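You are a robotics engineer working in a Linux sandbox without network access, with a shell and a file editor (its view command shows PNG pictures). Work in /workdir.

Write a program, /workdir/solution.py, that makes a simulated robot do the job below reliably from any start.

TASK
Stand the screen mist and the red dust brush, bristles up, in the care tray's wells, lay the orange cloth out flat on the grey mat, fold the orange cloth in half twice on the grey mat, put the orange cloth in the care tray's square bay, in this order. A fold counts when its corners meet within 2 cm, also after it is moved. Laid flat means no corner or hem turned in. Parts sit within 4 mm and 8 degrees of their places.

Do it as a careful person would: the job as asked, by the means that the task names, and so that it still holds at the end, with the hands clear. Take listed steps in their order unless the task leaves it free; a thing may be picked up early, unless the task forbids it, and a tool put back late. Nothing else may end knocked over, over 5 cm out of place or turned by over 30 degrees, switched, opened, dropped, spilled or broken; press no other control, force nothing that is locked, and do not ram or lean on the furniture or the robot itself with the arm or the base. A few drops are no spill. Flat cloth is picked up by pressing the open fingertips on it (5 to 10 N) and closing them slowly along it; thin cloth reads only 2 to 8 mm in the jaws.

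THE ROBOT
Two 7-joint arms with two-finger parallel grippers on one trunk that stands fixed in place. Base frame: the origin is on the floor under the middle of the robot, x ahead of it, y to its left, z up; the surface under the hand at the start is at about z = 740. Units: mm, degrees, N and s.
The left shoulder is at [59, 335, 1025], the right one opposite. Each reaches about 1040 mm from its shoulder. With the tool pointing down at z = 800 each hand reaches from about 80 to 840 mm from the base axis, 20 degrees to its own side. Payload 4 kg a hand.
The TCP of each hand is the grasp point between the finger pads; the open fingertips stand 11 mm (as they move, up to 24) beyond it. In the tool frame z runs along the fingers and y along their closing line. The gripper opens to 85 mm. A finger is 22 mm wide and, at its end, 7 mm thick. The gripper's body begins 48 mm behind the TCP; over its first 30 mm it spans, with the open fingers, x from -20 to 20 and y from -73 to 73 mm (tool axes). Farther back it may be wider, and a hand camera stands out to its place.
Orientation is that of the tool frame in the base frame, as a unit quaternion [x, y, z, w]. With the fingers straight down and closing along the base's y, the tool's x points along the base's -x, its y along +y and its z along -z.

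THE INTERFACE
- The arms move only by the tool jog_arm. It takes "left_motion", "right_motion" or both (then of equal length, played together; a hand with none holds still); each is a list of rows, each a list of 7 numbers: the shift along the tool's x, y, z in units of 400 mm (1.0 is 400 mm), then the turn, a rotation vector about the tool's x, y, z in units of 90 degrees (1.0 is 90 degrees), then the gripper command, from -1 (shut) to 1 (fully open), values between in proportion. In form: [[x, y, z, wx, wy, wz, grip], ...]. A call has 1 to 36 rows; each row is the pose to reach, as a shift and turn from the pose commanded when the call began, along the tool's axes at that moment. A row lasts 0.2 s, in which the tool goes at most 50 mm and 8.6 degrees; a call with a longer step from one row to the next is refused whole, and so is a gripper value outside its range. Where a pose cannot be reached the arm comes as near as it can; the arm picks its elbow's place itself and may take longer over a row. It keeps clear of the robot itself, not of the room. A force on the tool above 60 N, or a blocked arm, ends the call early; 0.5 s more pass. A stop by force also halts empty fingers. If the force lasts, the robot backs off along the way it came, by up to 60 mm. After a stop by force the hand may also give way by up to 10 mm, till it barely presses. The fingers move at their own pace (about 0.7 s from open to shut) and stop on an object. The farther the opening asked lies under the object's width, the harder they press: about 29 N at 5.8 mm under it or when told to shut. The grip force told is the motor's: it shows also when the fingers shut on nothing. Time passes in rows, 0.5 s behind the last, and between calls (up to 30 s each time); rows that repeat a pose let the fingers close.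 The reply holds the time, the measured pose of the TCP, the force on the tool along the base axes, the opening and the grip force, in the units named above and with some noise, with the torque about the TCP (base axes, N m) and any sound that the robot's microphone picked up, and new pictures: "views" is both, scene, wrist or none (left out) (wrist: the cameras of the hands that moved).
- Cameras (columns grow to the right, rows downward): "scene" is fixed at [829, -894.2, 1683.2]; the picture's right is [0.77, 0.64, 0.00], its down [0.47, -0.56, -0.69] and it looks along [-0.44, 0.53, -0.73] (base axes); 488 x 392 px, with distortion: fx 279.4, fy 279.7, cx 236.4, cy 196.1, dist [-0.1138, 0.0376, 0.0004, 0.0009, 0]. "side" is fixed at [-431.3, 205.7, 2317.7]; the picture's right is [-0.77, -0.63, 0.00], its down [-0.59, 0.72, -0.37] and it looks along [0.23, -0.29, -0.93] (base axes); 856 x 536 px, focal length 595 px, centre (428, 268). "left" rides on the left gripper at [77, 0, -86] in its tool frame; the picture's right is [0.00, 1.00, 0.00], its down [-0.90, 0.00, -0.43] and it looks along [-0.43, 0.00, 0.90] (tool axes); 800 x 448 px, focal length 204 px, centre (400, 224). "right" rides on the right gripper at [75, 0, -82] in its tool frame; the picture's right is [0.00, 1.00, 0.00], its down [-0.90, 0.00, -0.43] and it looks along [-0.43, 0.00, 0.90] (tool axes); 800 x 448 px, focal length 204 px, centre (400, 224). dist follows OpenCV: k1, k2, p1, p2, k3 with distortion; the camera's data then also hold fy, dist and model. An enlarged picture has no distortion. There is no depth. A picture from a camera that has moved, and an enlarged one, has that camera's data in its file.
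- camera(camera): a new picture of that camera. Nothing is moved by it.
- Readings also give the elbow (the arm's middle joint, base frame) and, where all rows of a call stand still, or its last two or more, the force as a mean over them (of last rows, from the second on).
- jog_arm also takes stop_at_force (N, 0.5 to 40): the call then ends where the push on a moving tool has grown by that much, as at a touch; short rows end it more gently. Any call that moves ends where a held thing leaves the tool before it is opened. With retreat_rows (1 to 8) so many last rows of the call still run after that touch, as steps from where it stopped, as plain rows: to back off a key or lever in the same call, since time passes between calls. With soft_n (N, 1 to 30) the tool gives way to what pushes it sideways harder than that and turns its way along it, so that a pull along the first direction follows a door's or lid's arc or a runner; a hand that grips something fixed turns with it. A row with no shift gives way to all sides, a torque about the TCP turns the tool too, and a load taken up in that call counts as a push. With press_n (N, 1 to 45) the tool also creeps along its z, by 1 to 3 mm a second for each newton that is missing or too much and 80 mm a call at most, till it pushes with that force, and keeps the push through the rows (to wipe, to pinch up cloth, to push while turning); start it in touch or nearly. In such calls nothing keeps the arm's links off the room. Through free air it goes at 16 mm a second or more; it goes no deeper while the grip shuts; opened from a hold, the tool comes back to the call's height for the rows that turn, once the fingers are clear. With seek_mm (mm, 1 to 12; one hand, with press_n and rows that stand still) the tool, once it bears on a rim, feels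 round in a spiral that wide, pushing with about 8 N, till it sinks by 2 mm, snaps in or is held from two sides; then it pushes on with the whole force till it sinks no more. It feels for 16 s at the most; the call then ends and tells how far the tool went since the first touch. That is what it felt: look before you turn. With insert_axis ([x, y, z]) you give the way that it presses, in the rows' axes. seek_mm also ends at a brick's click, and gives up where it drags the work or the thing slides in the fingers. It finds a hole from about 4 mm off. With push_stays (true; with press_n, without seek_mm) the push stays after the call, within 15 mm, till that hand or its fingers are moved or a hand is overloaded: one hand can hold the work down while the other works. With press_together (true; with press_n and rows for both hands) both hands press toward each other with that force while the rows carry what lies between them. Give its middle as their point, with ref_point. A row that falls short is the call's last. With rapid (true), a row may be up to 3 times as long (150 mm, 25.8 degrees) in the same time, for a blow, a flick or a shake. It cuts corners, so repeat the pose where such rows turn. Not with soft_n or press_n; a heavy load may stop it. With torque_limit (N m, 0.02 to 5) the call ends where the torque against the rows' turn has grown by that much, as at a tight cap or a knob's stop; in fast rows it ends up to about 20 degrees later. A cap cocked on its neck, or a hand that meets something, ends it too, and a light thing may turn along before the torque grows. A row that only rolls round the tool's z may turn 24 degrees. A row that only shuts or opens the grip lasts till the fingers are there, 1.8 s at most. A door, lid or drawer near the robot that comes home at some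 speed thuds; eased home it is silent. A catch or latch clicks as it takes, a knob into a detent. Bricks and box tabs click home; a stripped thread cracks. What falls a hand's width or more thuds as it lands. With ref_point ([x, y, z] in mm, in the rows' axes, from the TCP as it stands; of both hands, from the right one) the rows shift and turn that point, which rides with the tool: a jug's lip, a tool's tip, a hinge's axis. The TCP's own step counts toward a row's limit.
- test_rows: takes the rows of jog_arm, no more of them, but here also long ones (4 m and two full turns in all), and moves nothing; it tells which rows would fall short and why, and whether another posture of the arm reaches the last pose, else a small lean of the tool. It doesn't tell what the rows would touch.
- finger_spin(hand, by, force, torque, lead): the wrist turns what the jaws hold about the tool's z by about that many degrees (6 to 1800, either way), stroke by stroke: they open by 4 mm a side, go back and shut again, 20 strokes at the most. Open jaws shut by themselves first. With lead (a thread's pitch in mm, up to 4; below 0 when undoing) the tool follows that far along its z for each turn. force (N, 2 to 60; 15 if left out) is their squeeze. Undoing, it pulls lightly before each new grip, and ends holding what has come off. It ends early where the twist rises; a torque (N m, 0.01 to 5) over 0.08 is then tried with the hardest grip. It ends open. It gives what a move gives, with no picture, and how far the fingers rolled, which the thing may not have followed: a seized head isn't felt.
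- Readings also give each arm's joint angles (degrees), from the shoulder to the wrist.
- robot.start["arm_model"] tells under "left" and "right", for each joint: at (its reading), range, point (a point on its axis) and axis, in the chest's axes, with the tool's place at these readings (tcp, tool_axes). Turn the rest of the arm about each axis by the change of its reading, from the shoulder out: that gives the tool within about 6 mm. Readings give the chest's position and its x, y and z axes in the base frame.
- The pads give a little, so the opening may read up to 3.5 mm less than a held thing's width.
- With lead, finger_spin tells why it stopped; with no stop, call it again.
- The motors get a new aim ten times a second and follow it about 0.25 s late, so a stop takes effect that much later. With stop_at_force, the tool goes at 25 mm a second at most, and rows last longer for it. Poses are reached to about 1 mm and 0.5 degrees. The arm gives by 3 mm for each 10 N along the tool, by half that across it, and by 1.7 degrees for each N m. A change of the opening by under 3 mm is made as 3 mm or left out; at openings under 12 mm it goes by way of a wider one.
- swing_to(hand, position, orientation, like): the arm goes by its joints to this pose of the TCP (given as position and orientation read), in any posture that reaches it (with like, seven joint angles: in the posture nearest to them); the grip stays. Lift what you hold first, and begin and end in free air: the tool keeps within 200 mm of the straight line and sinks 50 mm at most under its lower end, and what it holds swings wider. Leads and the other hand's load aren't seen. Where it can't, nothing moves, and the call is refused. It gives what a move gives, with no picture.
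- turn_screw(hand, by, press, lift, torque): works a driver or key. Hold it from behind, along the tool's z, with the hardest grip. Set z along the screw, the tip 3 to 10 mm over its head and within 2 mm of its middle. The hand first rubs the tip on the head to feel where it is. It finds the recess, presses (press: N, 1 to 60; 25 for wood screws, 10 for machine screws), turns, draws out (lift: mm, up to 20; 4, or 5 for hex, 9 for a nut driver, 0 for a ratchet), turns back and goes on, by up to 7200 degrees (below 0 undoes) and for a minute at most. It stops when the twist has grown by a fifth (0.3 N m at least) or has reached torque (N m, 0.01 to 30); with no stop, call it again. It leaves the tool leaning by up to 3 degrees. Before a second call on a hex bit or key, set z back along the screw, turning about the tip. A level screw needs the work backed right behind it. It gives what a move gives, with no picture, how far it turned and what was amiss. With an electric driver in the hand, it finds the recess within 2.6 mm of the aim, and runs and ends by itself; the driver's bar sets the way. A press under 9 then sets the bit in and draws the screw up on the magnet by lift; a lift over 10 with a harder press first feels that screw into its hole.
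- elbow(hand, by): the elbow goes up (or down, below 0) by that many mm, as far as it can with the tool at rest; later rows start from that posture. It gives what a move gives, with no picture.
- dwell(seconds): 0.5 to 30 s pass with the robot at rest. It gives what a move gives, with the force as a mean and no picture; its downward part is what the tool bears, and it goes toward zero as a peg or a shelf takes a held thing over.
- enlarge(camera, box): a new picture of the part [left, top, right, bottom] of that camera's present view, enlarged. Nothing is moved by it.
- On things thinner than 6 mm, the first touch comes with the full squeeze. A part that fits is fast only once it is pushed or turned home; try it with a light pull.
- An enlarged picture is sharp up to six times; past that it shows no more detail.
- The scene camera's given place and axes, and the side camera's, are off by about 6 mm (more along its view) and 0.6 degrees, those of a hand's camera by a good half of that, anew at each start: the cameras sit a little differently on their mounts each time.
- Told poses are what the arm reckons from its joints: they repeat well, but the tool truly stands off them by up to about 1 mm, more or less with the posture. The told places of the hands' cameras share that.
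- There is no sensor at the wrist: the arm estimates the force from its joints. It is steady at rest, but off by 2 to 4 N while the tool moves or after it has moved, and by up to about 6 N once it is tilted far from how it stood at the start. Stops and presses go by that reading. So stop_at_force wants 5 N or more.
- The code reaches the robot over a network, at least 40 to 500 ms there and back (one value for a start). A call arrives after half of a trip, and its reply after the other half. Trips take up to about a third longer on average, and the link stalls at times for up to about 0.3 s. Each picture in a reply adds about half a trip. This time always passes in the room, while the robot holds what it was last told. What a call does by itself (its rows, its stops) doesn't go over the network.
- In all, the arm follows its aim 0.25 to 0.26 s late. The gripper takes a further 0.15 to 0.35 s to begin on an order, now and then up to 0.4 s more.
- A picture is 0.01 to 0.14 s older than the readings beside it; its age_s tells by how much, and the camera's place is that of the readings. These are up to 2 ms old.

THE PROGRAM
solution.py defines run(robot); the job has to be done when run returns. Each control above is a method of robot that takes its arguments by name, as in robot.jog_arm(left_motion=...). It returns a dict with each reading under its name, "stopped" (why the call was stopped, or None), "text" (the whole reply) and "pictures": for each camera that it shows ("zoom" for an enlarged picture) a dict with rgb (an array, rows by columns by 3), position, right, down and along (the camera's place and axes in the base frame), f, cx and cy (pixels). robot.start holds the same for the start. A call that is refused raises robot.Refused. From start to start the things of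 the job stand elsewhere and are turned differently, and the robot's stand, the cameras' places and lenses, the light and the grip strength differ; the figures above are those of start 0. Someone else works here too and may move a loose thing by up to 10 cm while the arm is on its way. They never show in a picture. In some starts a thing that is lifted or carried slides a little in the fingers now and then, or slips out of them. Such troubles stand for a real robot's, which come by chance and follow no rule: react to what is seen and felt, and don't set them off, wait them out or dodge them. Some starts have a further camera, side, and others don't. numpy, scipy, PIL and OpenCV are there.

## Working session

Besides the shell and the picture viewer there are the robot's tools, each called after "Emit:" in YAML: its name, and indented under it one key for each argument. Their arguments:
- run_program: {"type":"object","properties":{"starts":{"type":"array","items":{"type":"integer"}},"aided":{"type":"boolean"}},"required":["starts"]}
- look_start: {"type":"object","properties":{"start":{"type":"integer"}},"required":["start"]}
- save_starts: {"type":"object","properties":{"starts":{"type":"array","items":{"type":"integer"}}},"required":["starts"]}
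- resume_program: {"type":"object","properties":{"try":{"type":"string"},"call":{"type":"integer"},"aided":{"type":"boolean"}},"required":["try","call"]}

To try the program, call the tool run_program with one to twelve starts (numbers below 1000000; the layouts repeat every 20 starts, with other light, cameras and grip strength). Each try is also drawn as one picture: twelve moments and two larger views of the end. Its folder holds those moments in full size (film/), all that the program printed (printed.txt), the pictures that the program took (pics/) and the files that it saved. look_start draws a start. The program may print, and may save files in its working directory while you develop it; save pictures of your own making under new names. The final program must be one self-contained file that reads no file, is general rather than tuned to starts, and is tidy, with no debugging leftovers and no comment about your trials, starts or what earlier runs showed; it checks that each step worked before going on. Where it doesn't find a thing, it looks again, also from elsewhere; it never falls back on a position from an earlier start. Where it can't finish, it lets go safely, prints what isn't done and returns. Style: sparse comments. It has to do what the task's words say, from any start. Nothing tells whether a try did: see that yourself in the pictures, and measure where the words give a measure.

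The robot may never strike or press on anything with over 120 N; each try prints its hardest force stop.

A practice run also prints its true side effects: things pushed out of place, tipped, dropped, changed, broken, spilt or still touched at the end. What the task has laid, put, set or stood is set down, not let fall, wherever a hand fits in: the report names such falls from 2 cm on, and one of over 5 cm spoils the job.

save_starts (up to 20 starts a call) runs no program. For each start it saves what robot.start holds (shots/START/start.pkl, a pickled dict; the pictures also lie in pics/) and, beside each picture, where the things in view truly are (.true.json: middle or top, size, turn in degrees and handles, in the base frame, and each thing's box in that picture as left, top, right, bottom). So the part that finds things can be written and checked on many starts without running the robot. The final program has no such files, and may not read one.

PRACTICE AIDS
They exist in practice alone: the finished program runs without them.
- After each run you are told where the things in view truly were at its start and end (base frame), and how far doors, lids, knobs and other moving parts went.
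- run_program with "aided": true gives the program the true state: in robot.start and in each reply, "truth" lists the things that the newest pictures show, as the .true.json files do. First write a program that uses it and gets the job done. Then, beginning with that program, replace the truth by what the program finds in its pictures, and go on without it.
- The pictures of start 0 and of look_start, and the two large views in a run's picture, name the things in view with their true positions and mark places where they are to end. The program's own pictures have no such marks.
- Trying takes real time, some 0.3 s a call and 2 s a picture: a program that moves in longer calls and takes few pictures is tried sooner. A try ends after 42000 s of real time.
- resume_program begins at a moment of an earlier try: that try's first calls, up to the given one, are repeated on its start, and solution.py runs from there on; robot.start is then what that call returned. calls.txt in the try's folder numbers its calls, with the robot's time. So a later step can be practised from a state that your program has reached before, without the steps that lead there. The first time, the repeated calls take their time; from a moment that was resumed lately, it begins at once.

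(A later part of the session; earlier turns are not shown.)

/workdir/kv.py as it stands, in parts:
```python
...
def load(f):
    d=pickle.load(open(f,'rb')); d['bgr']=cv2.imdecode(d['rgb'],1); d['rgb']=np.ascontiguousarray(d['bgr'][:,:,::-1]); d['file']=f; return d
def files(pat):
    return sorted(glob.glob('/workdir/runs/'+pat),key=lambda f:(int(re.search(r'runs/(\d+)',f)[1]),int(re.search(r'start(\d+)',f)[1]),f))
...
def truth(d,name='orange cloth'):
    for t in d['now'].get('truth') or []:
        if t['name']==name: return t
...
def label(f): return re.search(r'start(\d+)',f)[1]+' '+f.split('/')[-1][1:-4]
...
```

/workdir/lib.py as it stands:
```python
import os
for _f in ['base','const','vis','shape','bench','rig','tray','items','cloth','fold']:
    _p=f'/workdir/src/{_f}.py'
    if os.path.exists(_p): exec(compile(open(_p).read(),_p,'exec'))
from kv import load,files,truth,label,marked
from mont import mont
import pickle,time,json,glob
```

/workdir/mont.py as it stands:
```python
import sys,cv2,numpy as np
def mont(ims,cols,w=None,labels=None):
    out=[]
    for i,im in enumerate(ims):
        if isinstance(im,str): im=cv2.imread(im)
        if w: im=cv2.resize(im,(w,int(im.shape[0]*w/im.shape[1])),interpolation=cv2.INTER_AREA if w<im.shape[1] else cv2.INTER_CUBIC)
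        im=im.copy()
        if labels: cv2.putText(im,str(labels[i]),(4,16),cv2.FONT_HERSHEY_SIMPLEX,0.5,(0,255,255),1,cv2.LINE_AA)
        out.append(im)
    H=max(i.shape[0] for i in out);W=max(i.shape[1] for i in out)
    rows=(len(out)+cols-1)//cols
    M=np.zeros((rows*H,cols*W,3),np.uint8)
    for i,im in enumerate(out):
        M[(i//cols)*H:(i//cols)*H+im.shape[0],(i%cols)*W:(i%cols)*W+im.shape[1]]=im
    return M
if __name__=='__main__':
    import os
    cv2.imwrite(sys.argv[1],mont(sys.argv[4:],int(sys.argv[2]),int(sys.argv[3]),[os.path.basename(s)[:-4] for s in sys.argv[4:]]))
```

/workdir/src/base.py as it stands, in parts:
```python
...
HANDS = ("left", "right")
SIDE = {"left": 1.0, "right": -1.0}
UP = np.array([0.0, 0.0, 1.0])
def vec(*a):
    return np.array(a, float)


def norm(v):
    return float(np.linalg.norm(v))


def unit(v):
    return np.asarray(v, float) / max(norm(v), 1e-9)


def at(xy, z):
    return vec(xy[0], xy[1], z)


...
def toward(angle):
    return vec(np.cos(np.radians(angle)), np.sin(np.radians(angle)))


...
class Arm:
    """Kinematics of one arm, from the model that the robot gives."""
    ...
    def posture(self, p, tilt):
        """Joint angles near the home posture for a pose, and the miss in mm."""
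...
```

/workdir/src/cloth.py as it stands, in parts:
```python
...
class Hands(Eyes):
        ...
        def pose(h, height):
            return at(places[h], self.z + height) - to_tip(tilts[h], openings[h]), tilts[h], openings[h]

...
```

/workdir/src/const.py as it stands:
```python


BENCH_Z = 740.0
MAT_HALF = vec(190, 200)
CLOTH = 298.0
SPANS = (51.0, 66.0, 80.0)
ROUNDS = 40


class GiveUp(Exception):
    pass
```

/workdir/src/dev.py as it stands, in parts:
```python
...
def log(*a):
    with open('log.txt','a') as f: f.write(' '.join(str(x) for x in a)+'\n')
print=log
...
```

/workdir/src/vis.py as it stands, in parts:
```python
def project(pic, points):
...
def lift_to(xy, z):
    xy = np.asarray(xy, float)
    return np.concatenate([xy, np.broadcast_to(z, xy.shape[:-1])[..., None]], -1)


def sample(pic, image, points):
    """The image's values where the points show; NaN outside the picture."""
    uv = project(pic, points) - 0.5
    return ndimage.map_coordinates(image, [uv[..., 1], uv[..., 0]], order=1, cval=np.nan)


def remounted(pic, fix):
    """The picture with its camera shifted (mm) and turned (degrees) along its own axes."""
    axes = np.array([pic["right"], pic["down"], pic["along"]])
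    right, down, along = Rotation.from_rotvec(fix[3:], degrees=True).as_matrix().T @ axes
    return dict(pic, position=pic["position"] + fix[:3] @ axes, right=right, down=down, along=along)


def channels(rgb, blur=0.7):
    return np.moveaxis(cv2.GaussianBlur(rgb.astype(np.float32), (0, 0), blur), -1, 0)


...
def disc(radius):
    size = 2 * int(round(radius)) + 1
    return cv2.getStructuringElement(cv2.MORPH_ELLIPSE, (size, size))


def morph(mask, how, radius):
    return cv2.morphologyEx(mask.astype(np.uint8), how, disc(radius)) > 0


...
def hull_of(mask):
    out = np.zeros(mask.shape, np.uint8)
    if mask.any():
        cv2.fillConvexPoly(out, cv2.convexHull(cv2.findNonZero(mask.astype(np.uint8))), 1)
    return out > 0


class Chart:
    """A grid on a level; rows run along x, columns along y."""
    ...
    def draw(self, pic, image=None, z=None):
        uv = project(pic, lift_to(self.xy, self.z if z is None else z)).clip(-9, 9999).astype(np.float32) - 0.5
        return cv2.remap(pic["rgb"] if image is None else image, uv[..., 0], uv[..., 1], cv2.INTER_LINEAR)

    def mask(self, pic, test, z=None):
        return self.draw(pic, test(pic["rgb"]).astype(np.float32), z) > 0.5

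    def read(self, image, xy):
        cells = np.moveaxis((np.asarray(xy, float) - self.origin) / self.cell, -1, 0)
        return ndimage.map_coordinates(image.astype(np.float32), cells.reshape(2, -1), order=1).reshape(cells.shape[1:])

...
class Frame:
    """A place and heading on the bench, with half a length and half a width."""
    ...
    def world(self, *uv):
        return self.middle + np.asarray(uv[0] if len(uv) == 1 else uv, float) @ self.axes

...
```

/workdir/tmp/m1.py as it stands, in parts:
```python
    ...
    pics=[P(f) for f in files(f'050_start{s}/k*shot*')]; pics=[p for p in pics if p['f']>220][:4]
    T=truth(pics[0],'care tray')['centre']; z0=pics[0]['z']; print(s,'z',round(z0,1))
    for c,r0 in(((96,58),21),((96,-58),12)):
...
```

View /workdir/tmp/a.png

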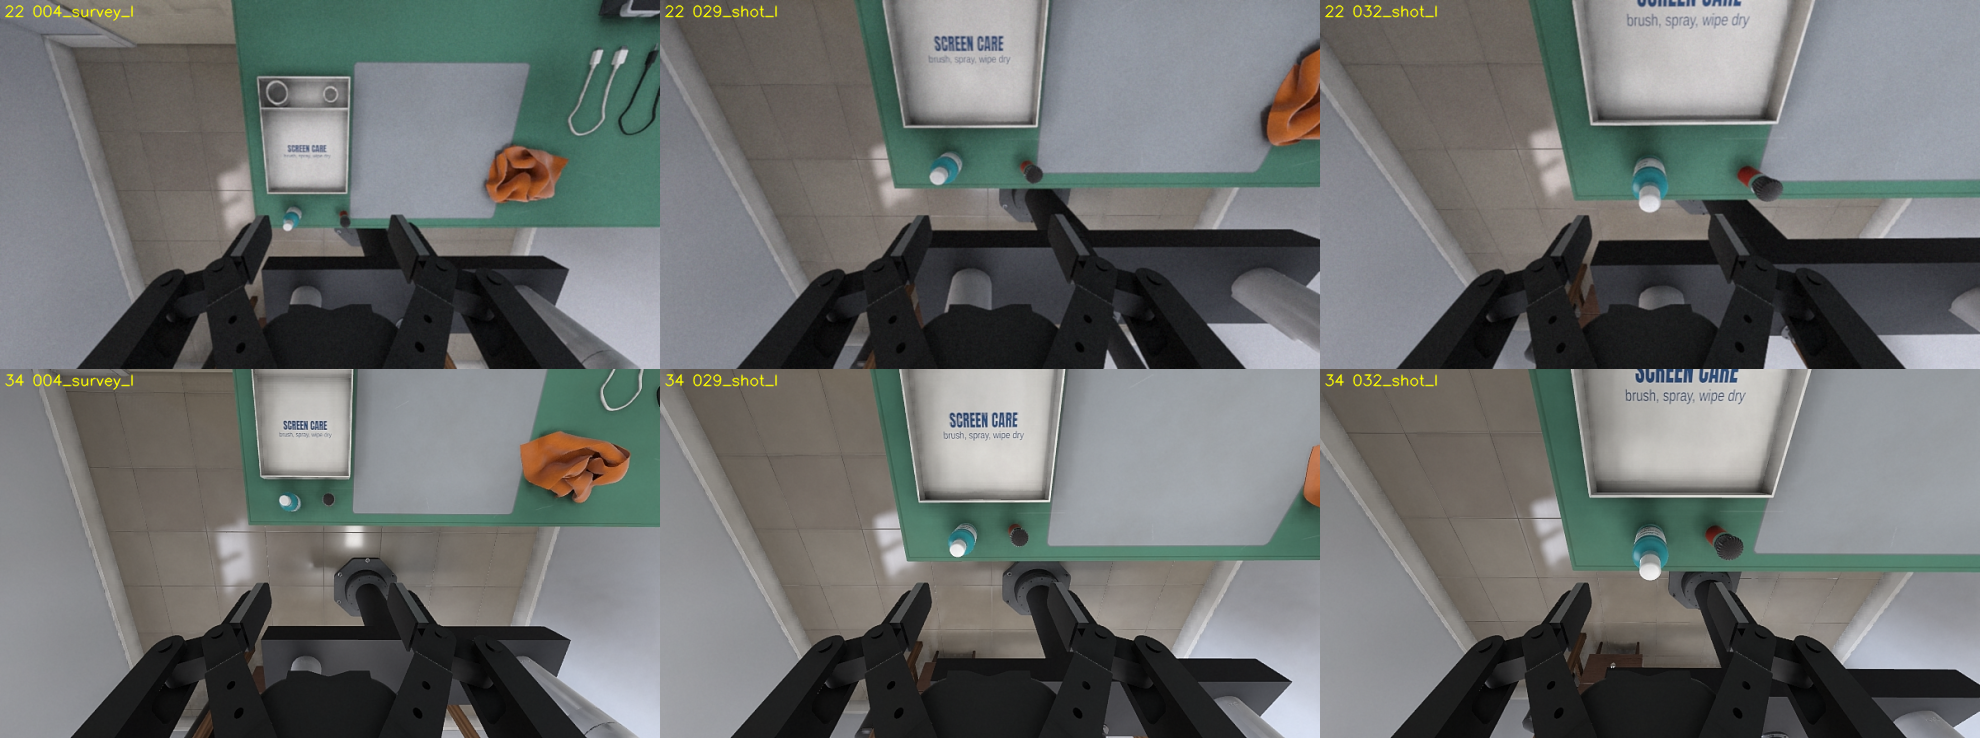

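```bash
cd /workdir && cat > src/tray.py <<'E'


def teal(rgb):
    r, g, b = channels(rgb)
    return (b - r > 0.19 * (r + g + b + 8)) & (g > 0.8 * b)


def red(rgb):
    r, g, b = channels(rgb)
    return (r - g > 0.12 * (r + g + 8)) & (g - b < 0.5 * (r - g))


def black(rgb):
    r, g, b = channels(rgb)
    return (np.abs(r - g) < 0.12 * (r + g + 8)) & (g < 75)


def brightness(rgb):
    return np.log(channels(rgb).mean(0) + 5)


def circle(count):
    return toward(np.arange(count) * 360 / count).T


def minimise(cost, start, steps):
    start = np.asarray(start, float)
    simplex = start + np.vstack([np.zeros(len(start)), np.diag(steps)])
    return optimize.minimize(cost, start, method="Nelder-Mead",
                             options=dict(initial_simplex=simplex, xatol=0.1, fatol=np.inf, maxfev=90 * len(start))).x


def find_tray(pic, around, z):
    """The tray, by the thin bright lines of its rim and divider; its first axis points to the wells."""
    chart = Chart(around, vec(330, 330), z + RIM, 2.0)
    light = chart.draw(pic, brightness(pic["rgb"]))
    ridges = np.clip(cv2.GaussianBlur(light, (0, 0), 0.7) - cv2.GaussianBlur(light, (0, 0), 2.5), -0.1, 0.1)
    (length, width), steps = TRAY_HALF - 1.5, np.linspace(-1, 1, 120)
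    lines = np.vstack([np.c_[steps * length, steps * 0 + v] for v in (-width, width)]
                      + [np.c_[steps * 0 + u, steps * width] for u in (-length, DIVIDER, length)])
    best = (-np.inf, None)
    for angle in range(-180, 180, 2):
        cells = np.round(Frame((0, 0), angle).world(lines) / chart.cell).astype(int) + 85
        pattern = np.zeros((171, 171), np.float32)
        pattern[tuple(cells.T)] = 1
        fit = cv2.filter2D(ridges, -1, pattern / pattern.sum(), borderType=cv2.BORDER_CONSTANT)
        if fit.max() > best[0]:
            best = (fit.max(), np.r_[chart.xy[np.unravel_index(fit.argmax(), fit.shape)], angle])

    def cost(x):
        return -chart.read(ridges, Frame(x[:2], x[2]).world(lines)).mean()

    x = minimise(cost, best[1], [1.5, 1.5, 0.7])
    return Frame(x[:2], x[2], TRAY_HALF) if cost(x) < -0.05 else None


class Well:
    """A round well of the tray: its place there, the height of its rim and the rim's radii."""

    def __init__(self, place, height, inner, outer):
        self.place, self.height, self.inner, self.outer = vec(*place), height, inner, outer

    def find(self, pic, near, z):
        light, ring = brightness(pic["rgb"]), circle(60)
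        for step, reach in ((1.0, 14), (0.2, 7)):
            middles = near + step * np.mgrid[-reach:reach + 1, -reach:reach + 1].reshape(2, -1).T
            a, b, c, d = (sample(pic, light, lift_to(middles[:, None] + ring * radius, z + self.height))
                          for radius in (self.inner - 0.8, self.inner + 0.8, self.outer - 0.8, self.outer + 0.8))
            fit = np.nan_to_num(np.clip(b - a, -0.3, 0.3) + np.clip(c - d, -0.3, 0.3)).mean(1)
            near = middles[fit.argmax()]
        return near if fit.max() > 0.22 else None


class Pose:
    """Where the middle of a round thing's foot is, and which way its top points."""

    def __init__(self, foot, axis=UP):
        self.foot, self.axis = np.array(foot, float), unit(axis)
        self.lean = float(np.degrees(np.arccos(self.axis[2])))
        self.match = 0.0

    def box(self, size, margin):
        return np.array([self.foot + self.axis * h + vec(x, y, 0) * margin for h in (0, size) for x in (-1, 1) for y in (-1, 1)])


class Item:
    """A round thing as a stack of parts: heights, radii and the test for the part's colour."""

    def __init__(self, name, colour, parts, grip, well):
        self.name, self.colour, self.parts, self.grip, self.well = name, colour, parts, grip, well
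        self.height, self.radius = parts[-1][1], parts[0][2]

    def paint(self, pic, pose, sunk=0.0):
        """The picture's pixels of each colour, with the thing at this pose."""
        side = unit(np.cross(pose.axis, vec(0.3, 0.9, 0.3) if abs(pose.axis[1]) < 0.7 else vec(1, 0, 0)))
        ring = circle(24) @ np.array([side, np.cross(pose.axis, side)])
        level = (pic["position"] - pose.foot) @ pose.axis
        layers = {part[4]: np.zeros(pic["rgb"].shape[:2], np.uint8) for part in self.parts if part[4]}
        for low, high, r0, r1, test in sorted(self.parts, key=lambda part: -abs((part[0] + part[1]) / 2 - level)):
            if high > sunk:
                points = np.vstack([pose.foot + pose.axis * h + ring * r for h, r in ((max(low, sunk), r0), (high, r1))])
                hull = cv2.convexHull(((project(pic, points).clip(-2000, 2000) - 0.5) * 16).astype(np.int32))
                for other, layer in layers.items():
                    cv2.fillConvexPoly(layer, hull, 255 * (other is test), cv2.LINE_AA, 4)
        return layers

    def fit(self, pics, pose, free=2, sunk=0.0):
        """The pose nearby that explains the pictures best; 2 free values shift it on its level, 5 also lift and tip it."""
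        pics = [cropped(pic, pose.box(self.height, self.radius + 30)) for pic in pics]
        worth = [{test: (test(pic["rgb"]) - np.float32(0.5)) * (1 if test is self.colour else 0.4)
                  for *_, test in self.parts if test} for pic in pics]
        tips = np.linalg.svd(pose.axis[None])[2][1:]

        def moved(x):
            x = np.r_[x, 0, 0, 0][:5]
            axis = unit(pose.axis + x[3:] @ tips / 30)
            return Pose(pose.foot + x[:3] + (pose.axis - axis) * self.height / 2, axis)

        def cost(x):
            return -sum(cv2.multiply(layer, gain[test], dtype=cv2.CV_32F).sum() * (norm(pose.foot - pic["position"]) / pic["f"]) ** 2
                        for pic, gain in zip(pics, worth) for test, layer in self.paint(pic, moved(x), sunk).items())

        x = minimise(cost, minimise(cost, np.zeros(free), np.full(free, 6.0)), np.full(free, 1.5))
        best = moved(x)
        drawn = [(layer > 127, gain[test] > 0) for pic, gain in zip(pics, worth) for test, layer in self.paint(pic, best, sunk).items()]
        best.match = min((layer & seen).sum() / max(layer.sum(), 30) for layer, seen in drawn)
        best.worth = -cost(x)
        return best

    def spots(self, pic, z):
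        """Where the largest patches of the thing's colour lie over the bench."""
        chart = Chart(pic["position"], vec(420, 420), z + self.grip * 0.6, 1.5)
        bench = morph(hull_of(morph(chart.mask(pic, green), cv2.MORPH_OPEN, 4)), cv2.MORPH_DILATE, 25)
        labels, count = ndimage.label(morph(chart.mask(pic, self.colour) & bench, cv2.MORPH_CLOSE, 1))
        areas = np.bincount(labels.ravel(), minlength=count + 1)[1:] * chart.cell ** 2
        return [chart.xy[labels == i + 1].mean(0) for i in np.argsort(-areas)[:6] if 40 < areas[i] < 5000]


def cropped(pic, points):
    uv, size = project(pic, points), np.array(pic["rgb"].shape[1::-1])
    low = np.clip(uv.min(0), 0, size - 8).astype(int)
    high = np.clip(uv.max(0), low + 8, size).astype(int)
    return dict(pic, rgb=pic["rgb"][low[1]:high[1], low[0]:high[0]], cx=pic["cx"] - low[0], cy=pic["cy"] - low[1])


MIST = Item("screen mist", teal, [(0, 15, 19, 19, None), (15, 46, 19, 19, grey), (46, 59, 19, 19, teal), (59, 68, 18.5, 11, teal),
                                  (68, 91, 9.5, 9, grey)], 45, Well((98.5, 58), 29.5, 19.4, 23.8))
BRUSH = Item("red dust brush", red, [(0, 29, 11.8, 11.8, red), (29, 36, 12, 12, None), (36, 54, 12, 13, black)],
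             33, Well((98.5, -58), 17, 12.7, 16.6))
E
python3 - <<'E'
import re
s=open('/workdir/src/const.py').read()
s=s.replace('CLOTH = 298.0','TRAY_HALF = vec(131, 100)\nRIM, FLOOR, DIVIDER, BAY = 30.0, 4.0, 66.0, -31.0\nCLOTH = 298.0')
open('/workdir/src/const.py','w').write(s)
E
cat > tmp/m3.py <<'E'
import sys; sys.path.insert(0,'/workdir')
from lib import *
def P(f):
    d=load(f); return remounted(d,d['fix'] if d.get('fix') is not None else np.zeros(6))
for s in (22,23,34,39):
    for k in ('017','018','004'):
        p=P(files(f'050_start{s}/k{k}*')[0]); T=np.array(truth(p,'care tray')['centre'][:2]); t=time.time()
        f=find_tray(p,T+(30,-40),p['z'])
        print(s,k,None if f is None else ((f.middle-T).round(1),round(f.angle,1)),round(time.time()-t,2))
    p=P(files(f'050_start{s}/k021*')[0]); 
    print('  wells',[(it.well.find(p,T+it.well.place+(5,-6),p['z'])-T).round(1) for it in(MIST,BRUSH)])
    u=np.arange(55,80,.5); print('  div',u[np.argsort(-sample(p,brightness(p['rgb']),np.c_[T[0]+u,u*0+T[1],u*0+p['z']+30]))[:5]])
    for it,ks in((MIST,('017','029','030','033','039')),(BRUSH,('017','029','030','036','039'))):
        for k in ks:
            p=P(files(f'050_start{s}/k{k}*')[0]); tr=truth(p,it.name)
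            if not tr: continue
            C=np.array(tr['centre'][:2]); t=time.time()
            sp=it.spots(p,p['z'])
            fits=[it.fit([p],Pose(at(c,p['z']))) for c in sp]
            print('  ',it.name[:6],k,[((c-C).round().tolist(),(f.foot[:2]-C).round(1).tolist(),round(f.match,2)) for c,f in zip(sp,fits)],round(time.time()-t,2))
E
python3 tmp/m3.py
```

```text
22 017 (array([-0.4,  1.5]), -0.0) 1.8
22 018 (array([19.5,  1.7]), -180.2) 1.72
22 004 (array([-2.5,  1. ]), 0.2) 1.8
  wells [array([99.1, 59.4]), array([ 98.5, -57.4])]
  div [67.5 68.  68.5 69.  55.5]
   screen 017 [([-10.0, 1.0], [-2.0, 1.3], np.float64(0.65))] 0.18
   screen 029 [([-4.0, 3.0], [-0.7, 1.3], np.float64(0.76))] 0.14
   screen 030 [([-3.0, 4.0], [-0.1, 0.7], np.float64(0.9))] 0.28
   screen 033 [([-6.0, -1.0], [-0.2, 0.9], np.float64(0.85))] 0.38
   screen 039 [([-26.0, 5.0], [-1.5, 0.4], np.float64(0.6)), ([33.0, -12.0], [115.7, -78.1], np.float64(0.0))] 0.61
   red du 017 [([10.0, 7.0], [-3.6, 1.4], np.float64(0.76))] 0.13
   red du 029 [([7.0, 10.0], [-0.8, 0.6], np.float64(0.7))] 0.12
   red du 030 [([8.0, 9.0], [-0.7, 0.9], np.float64(0.92))] 0.19
   red du 036 [([11.0, 1.0], [-0.7, 1.2], np.float64(0.93))] 0.49
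   red du 039 [([11.0, 5.0], [-2.5, 0.6], np.float64(0.79))] 0.26
23 017 (array([-0.5,  1.4]), -0.0) 1.74
23 018 (array([19.5,  1.6]), -180.0) 1.78
23 004 (array([27.9,  1.3]), -179.6) 1.75
  wells [array([98.3, 59.8]), array([ 98.1, -57.2])]
  div [67.  68.  67.5 68.5 66.5]
   screen 017 [([-8.0, -0.0], [-2.1, 1.5], np.float64(0.57))] 0.14
   screen 029 [([-0.0, 0.0], [-0.1, 1.4], np.float64(0.63))] 0.14
   screen 030 [([-1.0, 0.0], [0.3, 1.1], np.float64(0.78))] 0.28
   screen 033 [([-4.0, -2.0], [0.1, 1.0], np.float64(0.79)), ([-26.0, 17.0], [-35.8, 4.5], np.float64(0.01))] 0.78
   screen 039 [([-31.0, 4.0], [-0.7, 1.4], np.float64(0.79)), ([32.0, -3.0], [-0.8, 1.4], np.float64(0.79)), ([-59.0, 26.0], [-281.1, 55.4], np.float64(0.0))] 1.0
   red du 017 [([11.0, 3.0], [-1.4, 1.0], np.float64(0.6))] 0.1
   red du 029 [([11.0, 6.0], [1.1, 0.3], np.float64(0.41))] 0.11
   red du 030 [([11.0, 5.0], [0.6, 0.6], np.float64(0.76))] 0.16
   red du 036 [([12.0, 1.0], [0.3, 0.9], np.float64(0.9))] 0.47
   red du 039 [([13.0, 3.0], [-1.4, 0.6], np.float64(0.79))] 0.22
34 017 (array([-30.4,  32. ]), 90.0) 1.57
34 018 (array([19.7, -0.5]), -180.0) 1.56
34 004 None 1.57
  wells [array([99.9, 58. ]), array([ 99.1, -57.8])]
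  div [68.5 69.  69.5 70.  55. ]
   screen 017 [([-8.0, -0.0], [-0.2, 0.2], np.float64(0.68))] 0.16
   screen 029 [([-1.0, -0.0], [0.8, -0.4], np.float64(0.73))] 0.15
   screen 030 [([-1.0, 0.0], [1.5, -0.7], np.float64(0.88))] 0.29
   screen 033 [([-4.0, -2.0], [1.5, -0.7], np.float64(0.85))] 0.46
   screen 039 [([-28.0, 7.0], [2.0, -0.4], np.float64(0.77)), ([37.0, -7.0], [145.4, -54.7], np.float64(0.0))] 0.72
   red du 017 [([12.0, 4.0], [0.0, 0.3], np.float64(0.67))] 0.17
   red du 029 [([10.0, 6.0], [1.8, -1.7], np.float64(0.6))] 0.14
   red du 030 [([11.0, 6.0], [1.1, -0.7], np.float64(0.86))] 0.23
   red du 036 [([13.0, -1.0], [1.4, -0.5], np.float64(0.92))] 0.51
   red du 039 [([14.0, 3.0], [0.6, -0.2], np.float64(0.73))] 0.27
39 017 (array([-31.5,  31.6]), 90.0) 1.95
39 018 None 1.96
39 004 (array([-29.3,  27.8]), 89.8) 1.94
  wells [array([98.1, 57. ]), array([ 98.1, -59.2])]
  div [67.5 67.  68.  68.5 55. ]
   screen 017 [([-8.0, -3.0], [-1.6, -1.8], np.float64(0.69))] 0.15
   screen 029 [([-3.0, -1.0], [-0.0, -1.4], np.float64(0.72))] 0.16
   screen 030 [([-2.0, -1.0], [0.6, -1.7], np.float64(0.87))] 0.29
   screen 033 [([-5.0, -3.0], [0.5, -2.0], np.float64(0.86))] 0.42
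   screen 039 [([-33.0, 5.0], [0.5, -1.8], np.float64(0.81)), ([34.0, -9.0], [0.5, -1.8], np.float64(0.81))] 0.86
   red du 017 [([10.0, 3.0], [-0.7, -3.0], np.float64(0.57))] 0.17
   red du 029 [([9.0, 6.0], [1.3, -2.8], np.float64(0.44))] 0.16
   red du 030 [([8.0, 6.0], [0.0, -1.8], np.float64(0.65))] 0.25
   red du 036 [([11.0, -1.0], [-0.3, -1.7], np.float64(0.77))] 0.43
   red du 039 [([13.0, 1.0], [-0.8, -1.8], np.float64(0.74))] 0.22
```

```bash
cd /workdir && cat > tmp/m4.py <<'E'
import sys; sys.path.insert(0,'/workdir')
from lib import *
def P(f):
    d=load(f); return remounted(d,d['fix'] if d.get('fix') is not None else np.zeros(6))
out=[]
for s in (22,34,39):
    for k in ('017','018'):
        p=P(files(f'050_start{s}/k{k}*')[0]); T=np.array(truth(p,'care tray')['centre'][:2])
        chart=Chart(T,vec(160,150),p['z']+30,1.0)
        light = chart.draw(p, brightness(p["rgb"]))
        r=np.clip(cv2.GaussianBlur(light, (0, 0), 1.2) - cv2.GaussianBlur(light, (0, 0), 4), -0.1, 0.1)
        out.append(np.vstack([chart.draw(p)[::-1,::-1,::-1],cv2.cvtColor((r*1270+128).astype(np.uint8),cv2.COLOR_GRAY2BGR)[::-1,::-1]]))
cv2.imwrite('/workdir/tmp/a.png',np.hstack(out))
E
python3 tmp/m4.py
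```

```text
(no output)
```

View /workdir/tmp/a.png

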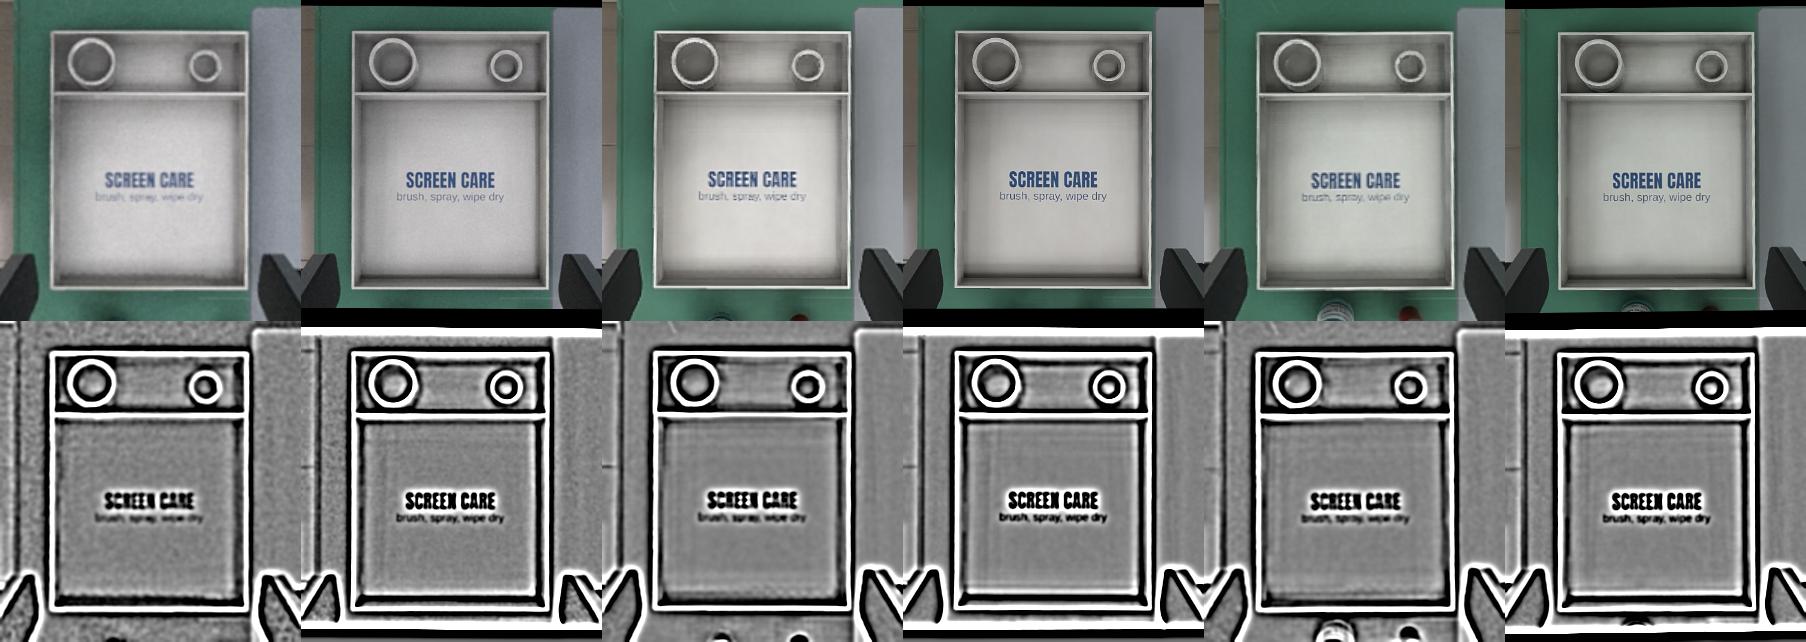

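```bash
cd /workdir && python3 - <<'E'
s=open('src/tray.py').read()
s=s.replace('''    ridges = np.clip(cv2.GaussianBlur(light, (0, 0), 0.7) - cv2.GaussianBlur(light, (0, 0), 2.5), -0.1, 0.1)
    (length, width), steps = TRAY_HALF - 1.5, np.linspace(-1, 1, 120)
    lines = np.vstack([np.c_[steps * length, steps * 0 + v] for v in (-width, width)]
                      + [np.c_[steps * 0 + u, steps * width] for u in (-length, DIVIDER, length)])
''','''    ridges = cv2.GaussianBlur(np.minimum(cv2.morphologyEx(light, cv2.MORPH_TOPHAT, disc(4)) / 0.3, 1), (0, 0), 0.8)
    (length, width), steps = TRAY_HALF - 2, np.linspace(-1, 1, 120)
    lines = np.vstack([np.c_[steps * length, steps * 0 + v] for v in (-width, width)]
                      + [np.c_[steps * 0 + u, steps * width] for u in (-length, DIVIDER, length)])
''').replace("return Frame(x[:2], x[2], TRAY_HALF) if cost(x) < -0.05 else None","f=Frame(x[:2], x[2], TRAY_HALF); f.c=cost(x); return f")
open('src/tray.py','w').write(s)
s=open('src/const.py').read().replace('66.0, -31.0','68.0, -31.0'); open('src/const.py','w').write(s)
E
cat > tmp/m5.py <<'E'
import sys; sys.path.insert(0,'/workdir')
from lib import *
def P(f):
    d=load(f); return remounted(d,d['fix'] if d.get('fix') is not None else np.zeros(6))
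for f in files('050_start*/k017*')+files('050_start*/k018*')+files('050_start*/k004*')+files('050_start*/k029*')+files('005_start*/k007*'):
    p=P(f); T=np.array(truth(p,'care tray')['centre'][:2]); t=time.time()
    fr=find_tray(p,T+(30,-40),p.get('z',740))
    print(label(f),(fr.middle-T).round(1),round(fr.angle,1),round(fr.c,2),round(time.time()-t,2))
for f in files('005_start*/k008*'):
    p=P(f); T=np.array(truth(p,'care tray')['centre'][:2]) if truth(p,'care tray') else None
    if T is not None: print(label(f),[None if w is None else (w-T).round(1) for it in(MIST,BRUSH) for w in [it.well.find(p,T+it.well.place+(5,-6),740)]],[it.well.find(p,T+(98,0),740) for it in (MIST,BRUSH)])
for f in files('005_start*/k006*'):
    p=P(f); o=[]
    for it in(MIST,BRUSH):
        C=np.array(truth(p,it.name)['centre'][:2]); r=it.fit([p],Pose(at(C+(8,5),740))); o.append(((r.foot[:2]-C).round(1),round(r.match,2),len(it.spots(p,740))))
    print(label(f),o)
E
python3 tmp/m5.py
```

```text
22 017_shot_l [-1.  2.] 0.0 -0.71 1.66
23 017_shot_l [-1.  2.] 0.0 -0.72 1.74
34 017_shot_l [0. 0.] 0.0 -0.58 1.74
39 017_shot_l [-1.6 -0.5] 0.3 -0.61 1.79
22 018_shot_l [-2.   1.2] -0.4 -0.65 1.72
23 018_shot_l [-2.  2.] 0.0 -0.72 1.73
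34 018_shot_l [-1.8  0. ] -0.0 -0.65 1.71
39 018_shot_l [-2.  0.] 0.0 -0.59 1.69
22 004_survey_l [-3.1  0.2] 0.1 -0.64 1.7
23 004_survey_l [-4.  2.] 0.0 -0.6 1.74
34 004_survey_l [-64.   0.] -180.0 -0.32 1.61
39 004_survey_l [-0.7 -4.4] -0.7 -0.54 1.39
22 029_shot_l [-62.   0.] -180.0 -0.35 1.5
23 029_shot_l [-60.   2.] -180.0 -0.36 1.46
34 029_shot_l [-60.   0.] -180.0 -0.31 2.0
39 029_shot_l [ 1. -2.] -180.0 -0.33 2.16
4 007_tray_left [5.  3.8] -0.0 -0.4 2.18
6 007_tray_left [-3.  -0.1] 0.1 -0.44 2.07
7 007_tray_left [-2.  0.] 0.0 -0.4 2.1
8 007_tray_left [-6.  0.] 0.0 -0.43 2.1
9 007_tray_left [-7.1 -0.9] 0.5 -0.5 2.12
10 007_tray_left [4. 0.] 0.0 -0.49 2.13
11 007_tray_left [-2.  0.] 0.0 -0.53 1.58
12 007_tray_left [-2.  2.] 0.0 -0.55 1.5
14 007_tray_left [-2. -4.] 0.0 -0.56 1.55
15 007_tray_left [ 0.2 -2.9] -0.6 -0.56 1.42
16 007_tray_left [-2. -4.] 0.0 -0.43 1.46
19 007_tray_left [1.5 2.8] -0.4 -0.53 1.93
4 008_tray_zleft [array([104.1,  55. ]), array([104.5, -57.6])] [None, None]
6 008_tray_zleft [array([96.1, 61.2]), array([ 96.7, -53. ])] [None, None]
7 008_tray_zleft [array([97.3, 54.2]), array([ 98.1, -59.4])] [None, None]
8 008_tray_zleft [array([93.9, 56.2]), array([ 93.5, -59.4])] [None, None]
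9 008_tray_zleft [array([91.9, 58. ]), array([ 93.1, -58.8])] [None, None]
10 008_tray_zleft [array([103.1,  59.8]), array([103.9, -57.8])] [None, None]
11 008_tray_zleft [array([97.7, 58.6]), array([ 97.3, -58.2])] [None, None]
12 008_tray_zleft [array([97.5, 60.8]), array([ 97.7, -56.4])] [None, None]
14 008_tray_zleft [array([97.7, 55.8]), array([ 98.1, -62.8])] [None, None]
15 008_tray_zleft [array([100.1,  55.4]), array([ 98.9, -63.8])] [None, None]
16 008_tray_zleft [array([97.7, 55.6]), array([ 97.1, -59. ])] [None, None]
19 008_tray_zleft [array([101.7,  61. ]), array([100.7, -56.2])] [None, None]
4 006_items_zleft [(array([ 5.4, -2.6]), np.float64(0.75), 1), (array([ 5. , -0.9]), np.float64(0.67), 0)]
6 006_items_zleft [(array([-3.3,  2.8]), np.float64(0.87), 1), (array([-2.3,  3.9]), np.float64(0.8), 1)]
7 006_items_zleft [(array([-1. , -2.7]), np.float64(0.84), 1), (array([-1.1,  0. ]), np.float64(0.0), 0)]
8 006_items_zleft [(array([-4.6, -1.2]), np.float64(0.88), 1), (array([-5.2, -1.1]), np.float64(0.9), 1)]
9 006_items_zleft [(array([-6.4, -0.7]), np.float64(0.84), 1), (array([-5.8, -1.2]), np.float64(0.42), 0)]
10 006_items_zleft [(array([5.4, 1.1]), np.float64(0.88), 1), (array([6.2, 0.9]), np.float64(0.55), 0)]
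11 006_items_zleft [(array([-0.2,  0.2]), np.float64(0.85), 1), (array([ 0.2, -0.4]), np.float64(0.74), 1)]
12 006_items_zleft [(array([-1.4,  3.1]), np.float64(0.89), 1), (array([-0.1,  2.6]), np.float64(0.05), 0)]
14 006_items_zleft [(array([ 0.2, -1.9]), np.float64(0.89), 1), (array([ 1.4, -4.6]), np.float64(0.74), 1)]
15 006_items_zleft [(array([ 1.7, -3. ]), np.float64(0.89), 1), (array([ 1.6, -4.7]), np.float64(0.28), 0)]
16 006_items_zleft [(array([-0.9, -2.3]), np.float64(0.83), 1), (array([-1.6, -0.8]), np.float64(0.26), 0)]
19 006_items_zleft [(array([3.9, 1.8]), np.float64(0.81), 1), (array([3.4, 1.4]), np.float64(0.66), 1)]
```

```bash
cd /workdir && python3 - <<'E'
from lib import *
st=pickle.load(open('shots/0/start.pkl','rb'))
for h in HANDS:
    a=Arm(st,h)
    for yaw in (-180,-135,-90,0,90,135,180):
        q,m=a.posture(vec(550,300*SIDE[h],800),(yaw,-20)); print(h,yaw,q.round(),round(m,1))
E
```

```text
left -180 [  27.   38.   32.  119.  -69.   19. -120.] 0.0
left -135 [  2.  40. -17. 109.  55.  35.  73.] 0.0
left -90 [  9.  46. -11.  92.  34.  54.  50.] 0.0
left 0 [ 3. 54.  0. 71. -1. 75. -2.] 0.0
left 90 [ -2.  44.  11.  96. -36.  51. -54.] 0.0
left 135 [  5.  38.  16. 112. -57.  31. -78.] 0.0
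left 180 [  27.   38.   32.  119.  -69.   19. -120.] 0.0
right -180 [-15.  39. -28. 117.  70.  20. 110.] 0.0
right -135 [  5.  38.  16. 112. -57.  31. -78.] 0.0
right -90 [ -2.  44.  11.  96. -36.  51. -54.] 0.0
right 0 [ 3. 54.  0. 71. -1. 75. -2.] 0.0
right 90 [  9.  46. -11.  93.  34.  54.  50.] 0.0
right 135 [  2.  40. -17. 109.  55.  35.  73.] 0.0
right 180 [-15.  39. -28. 117.  70.  20. 110.] 0.0
```

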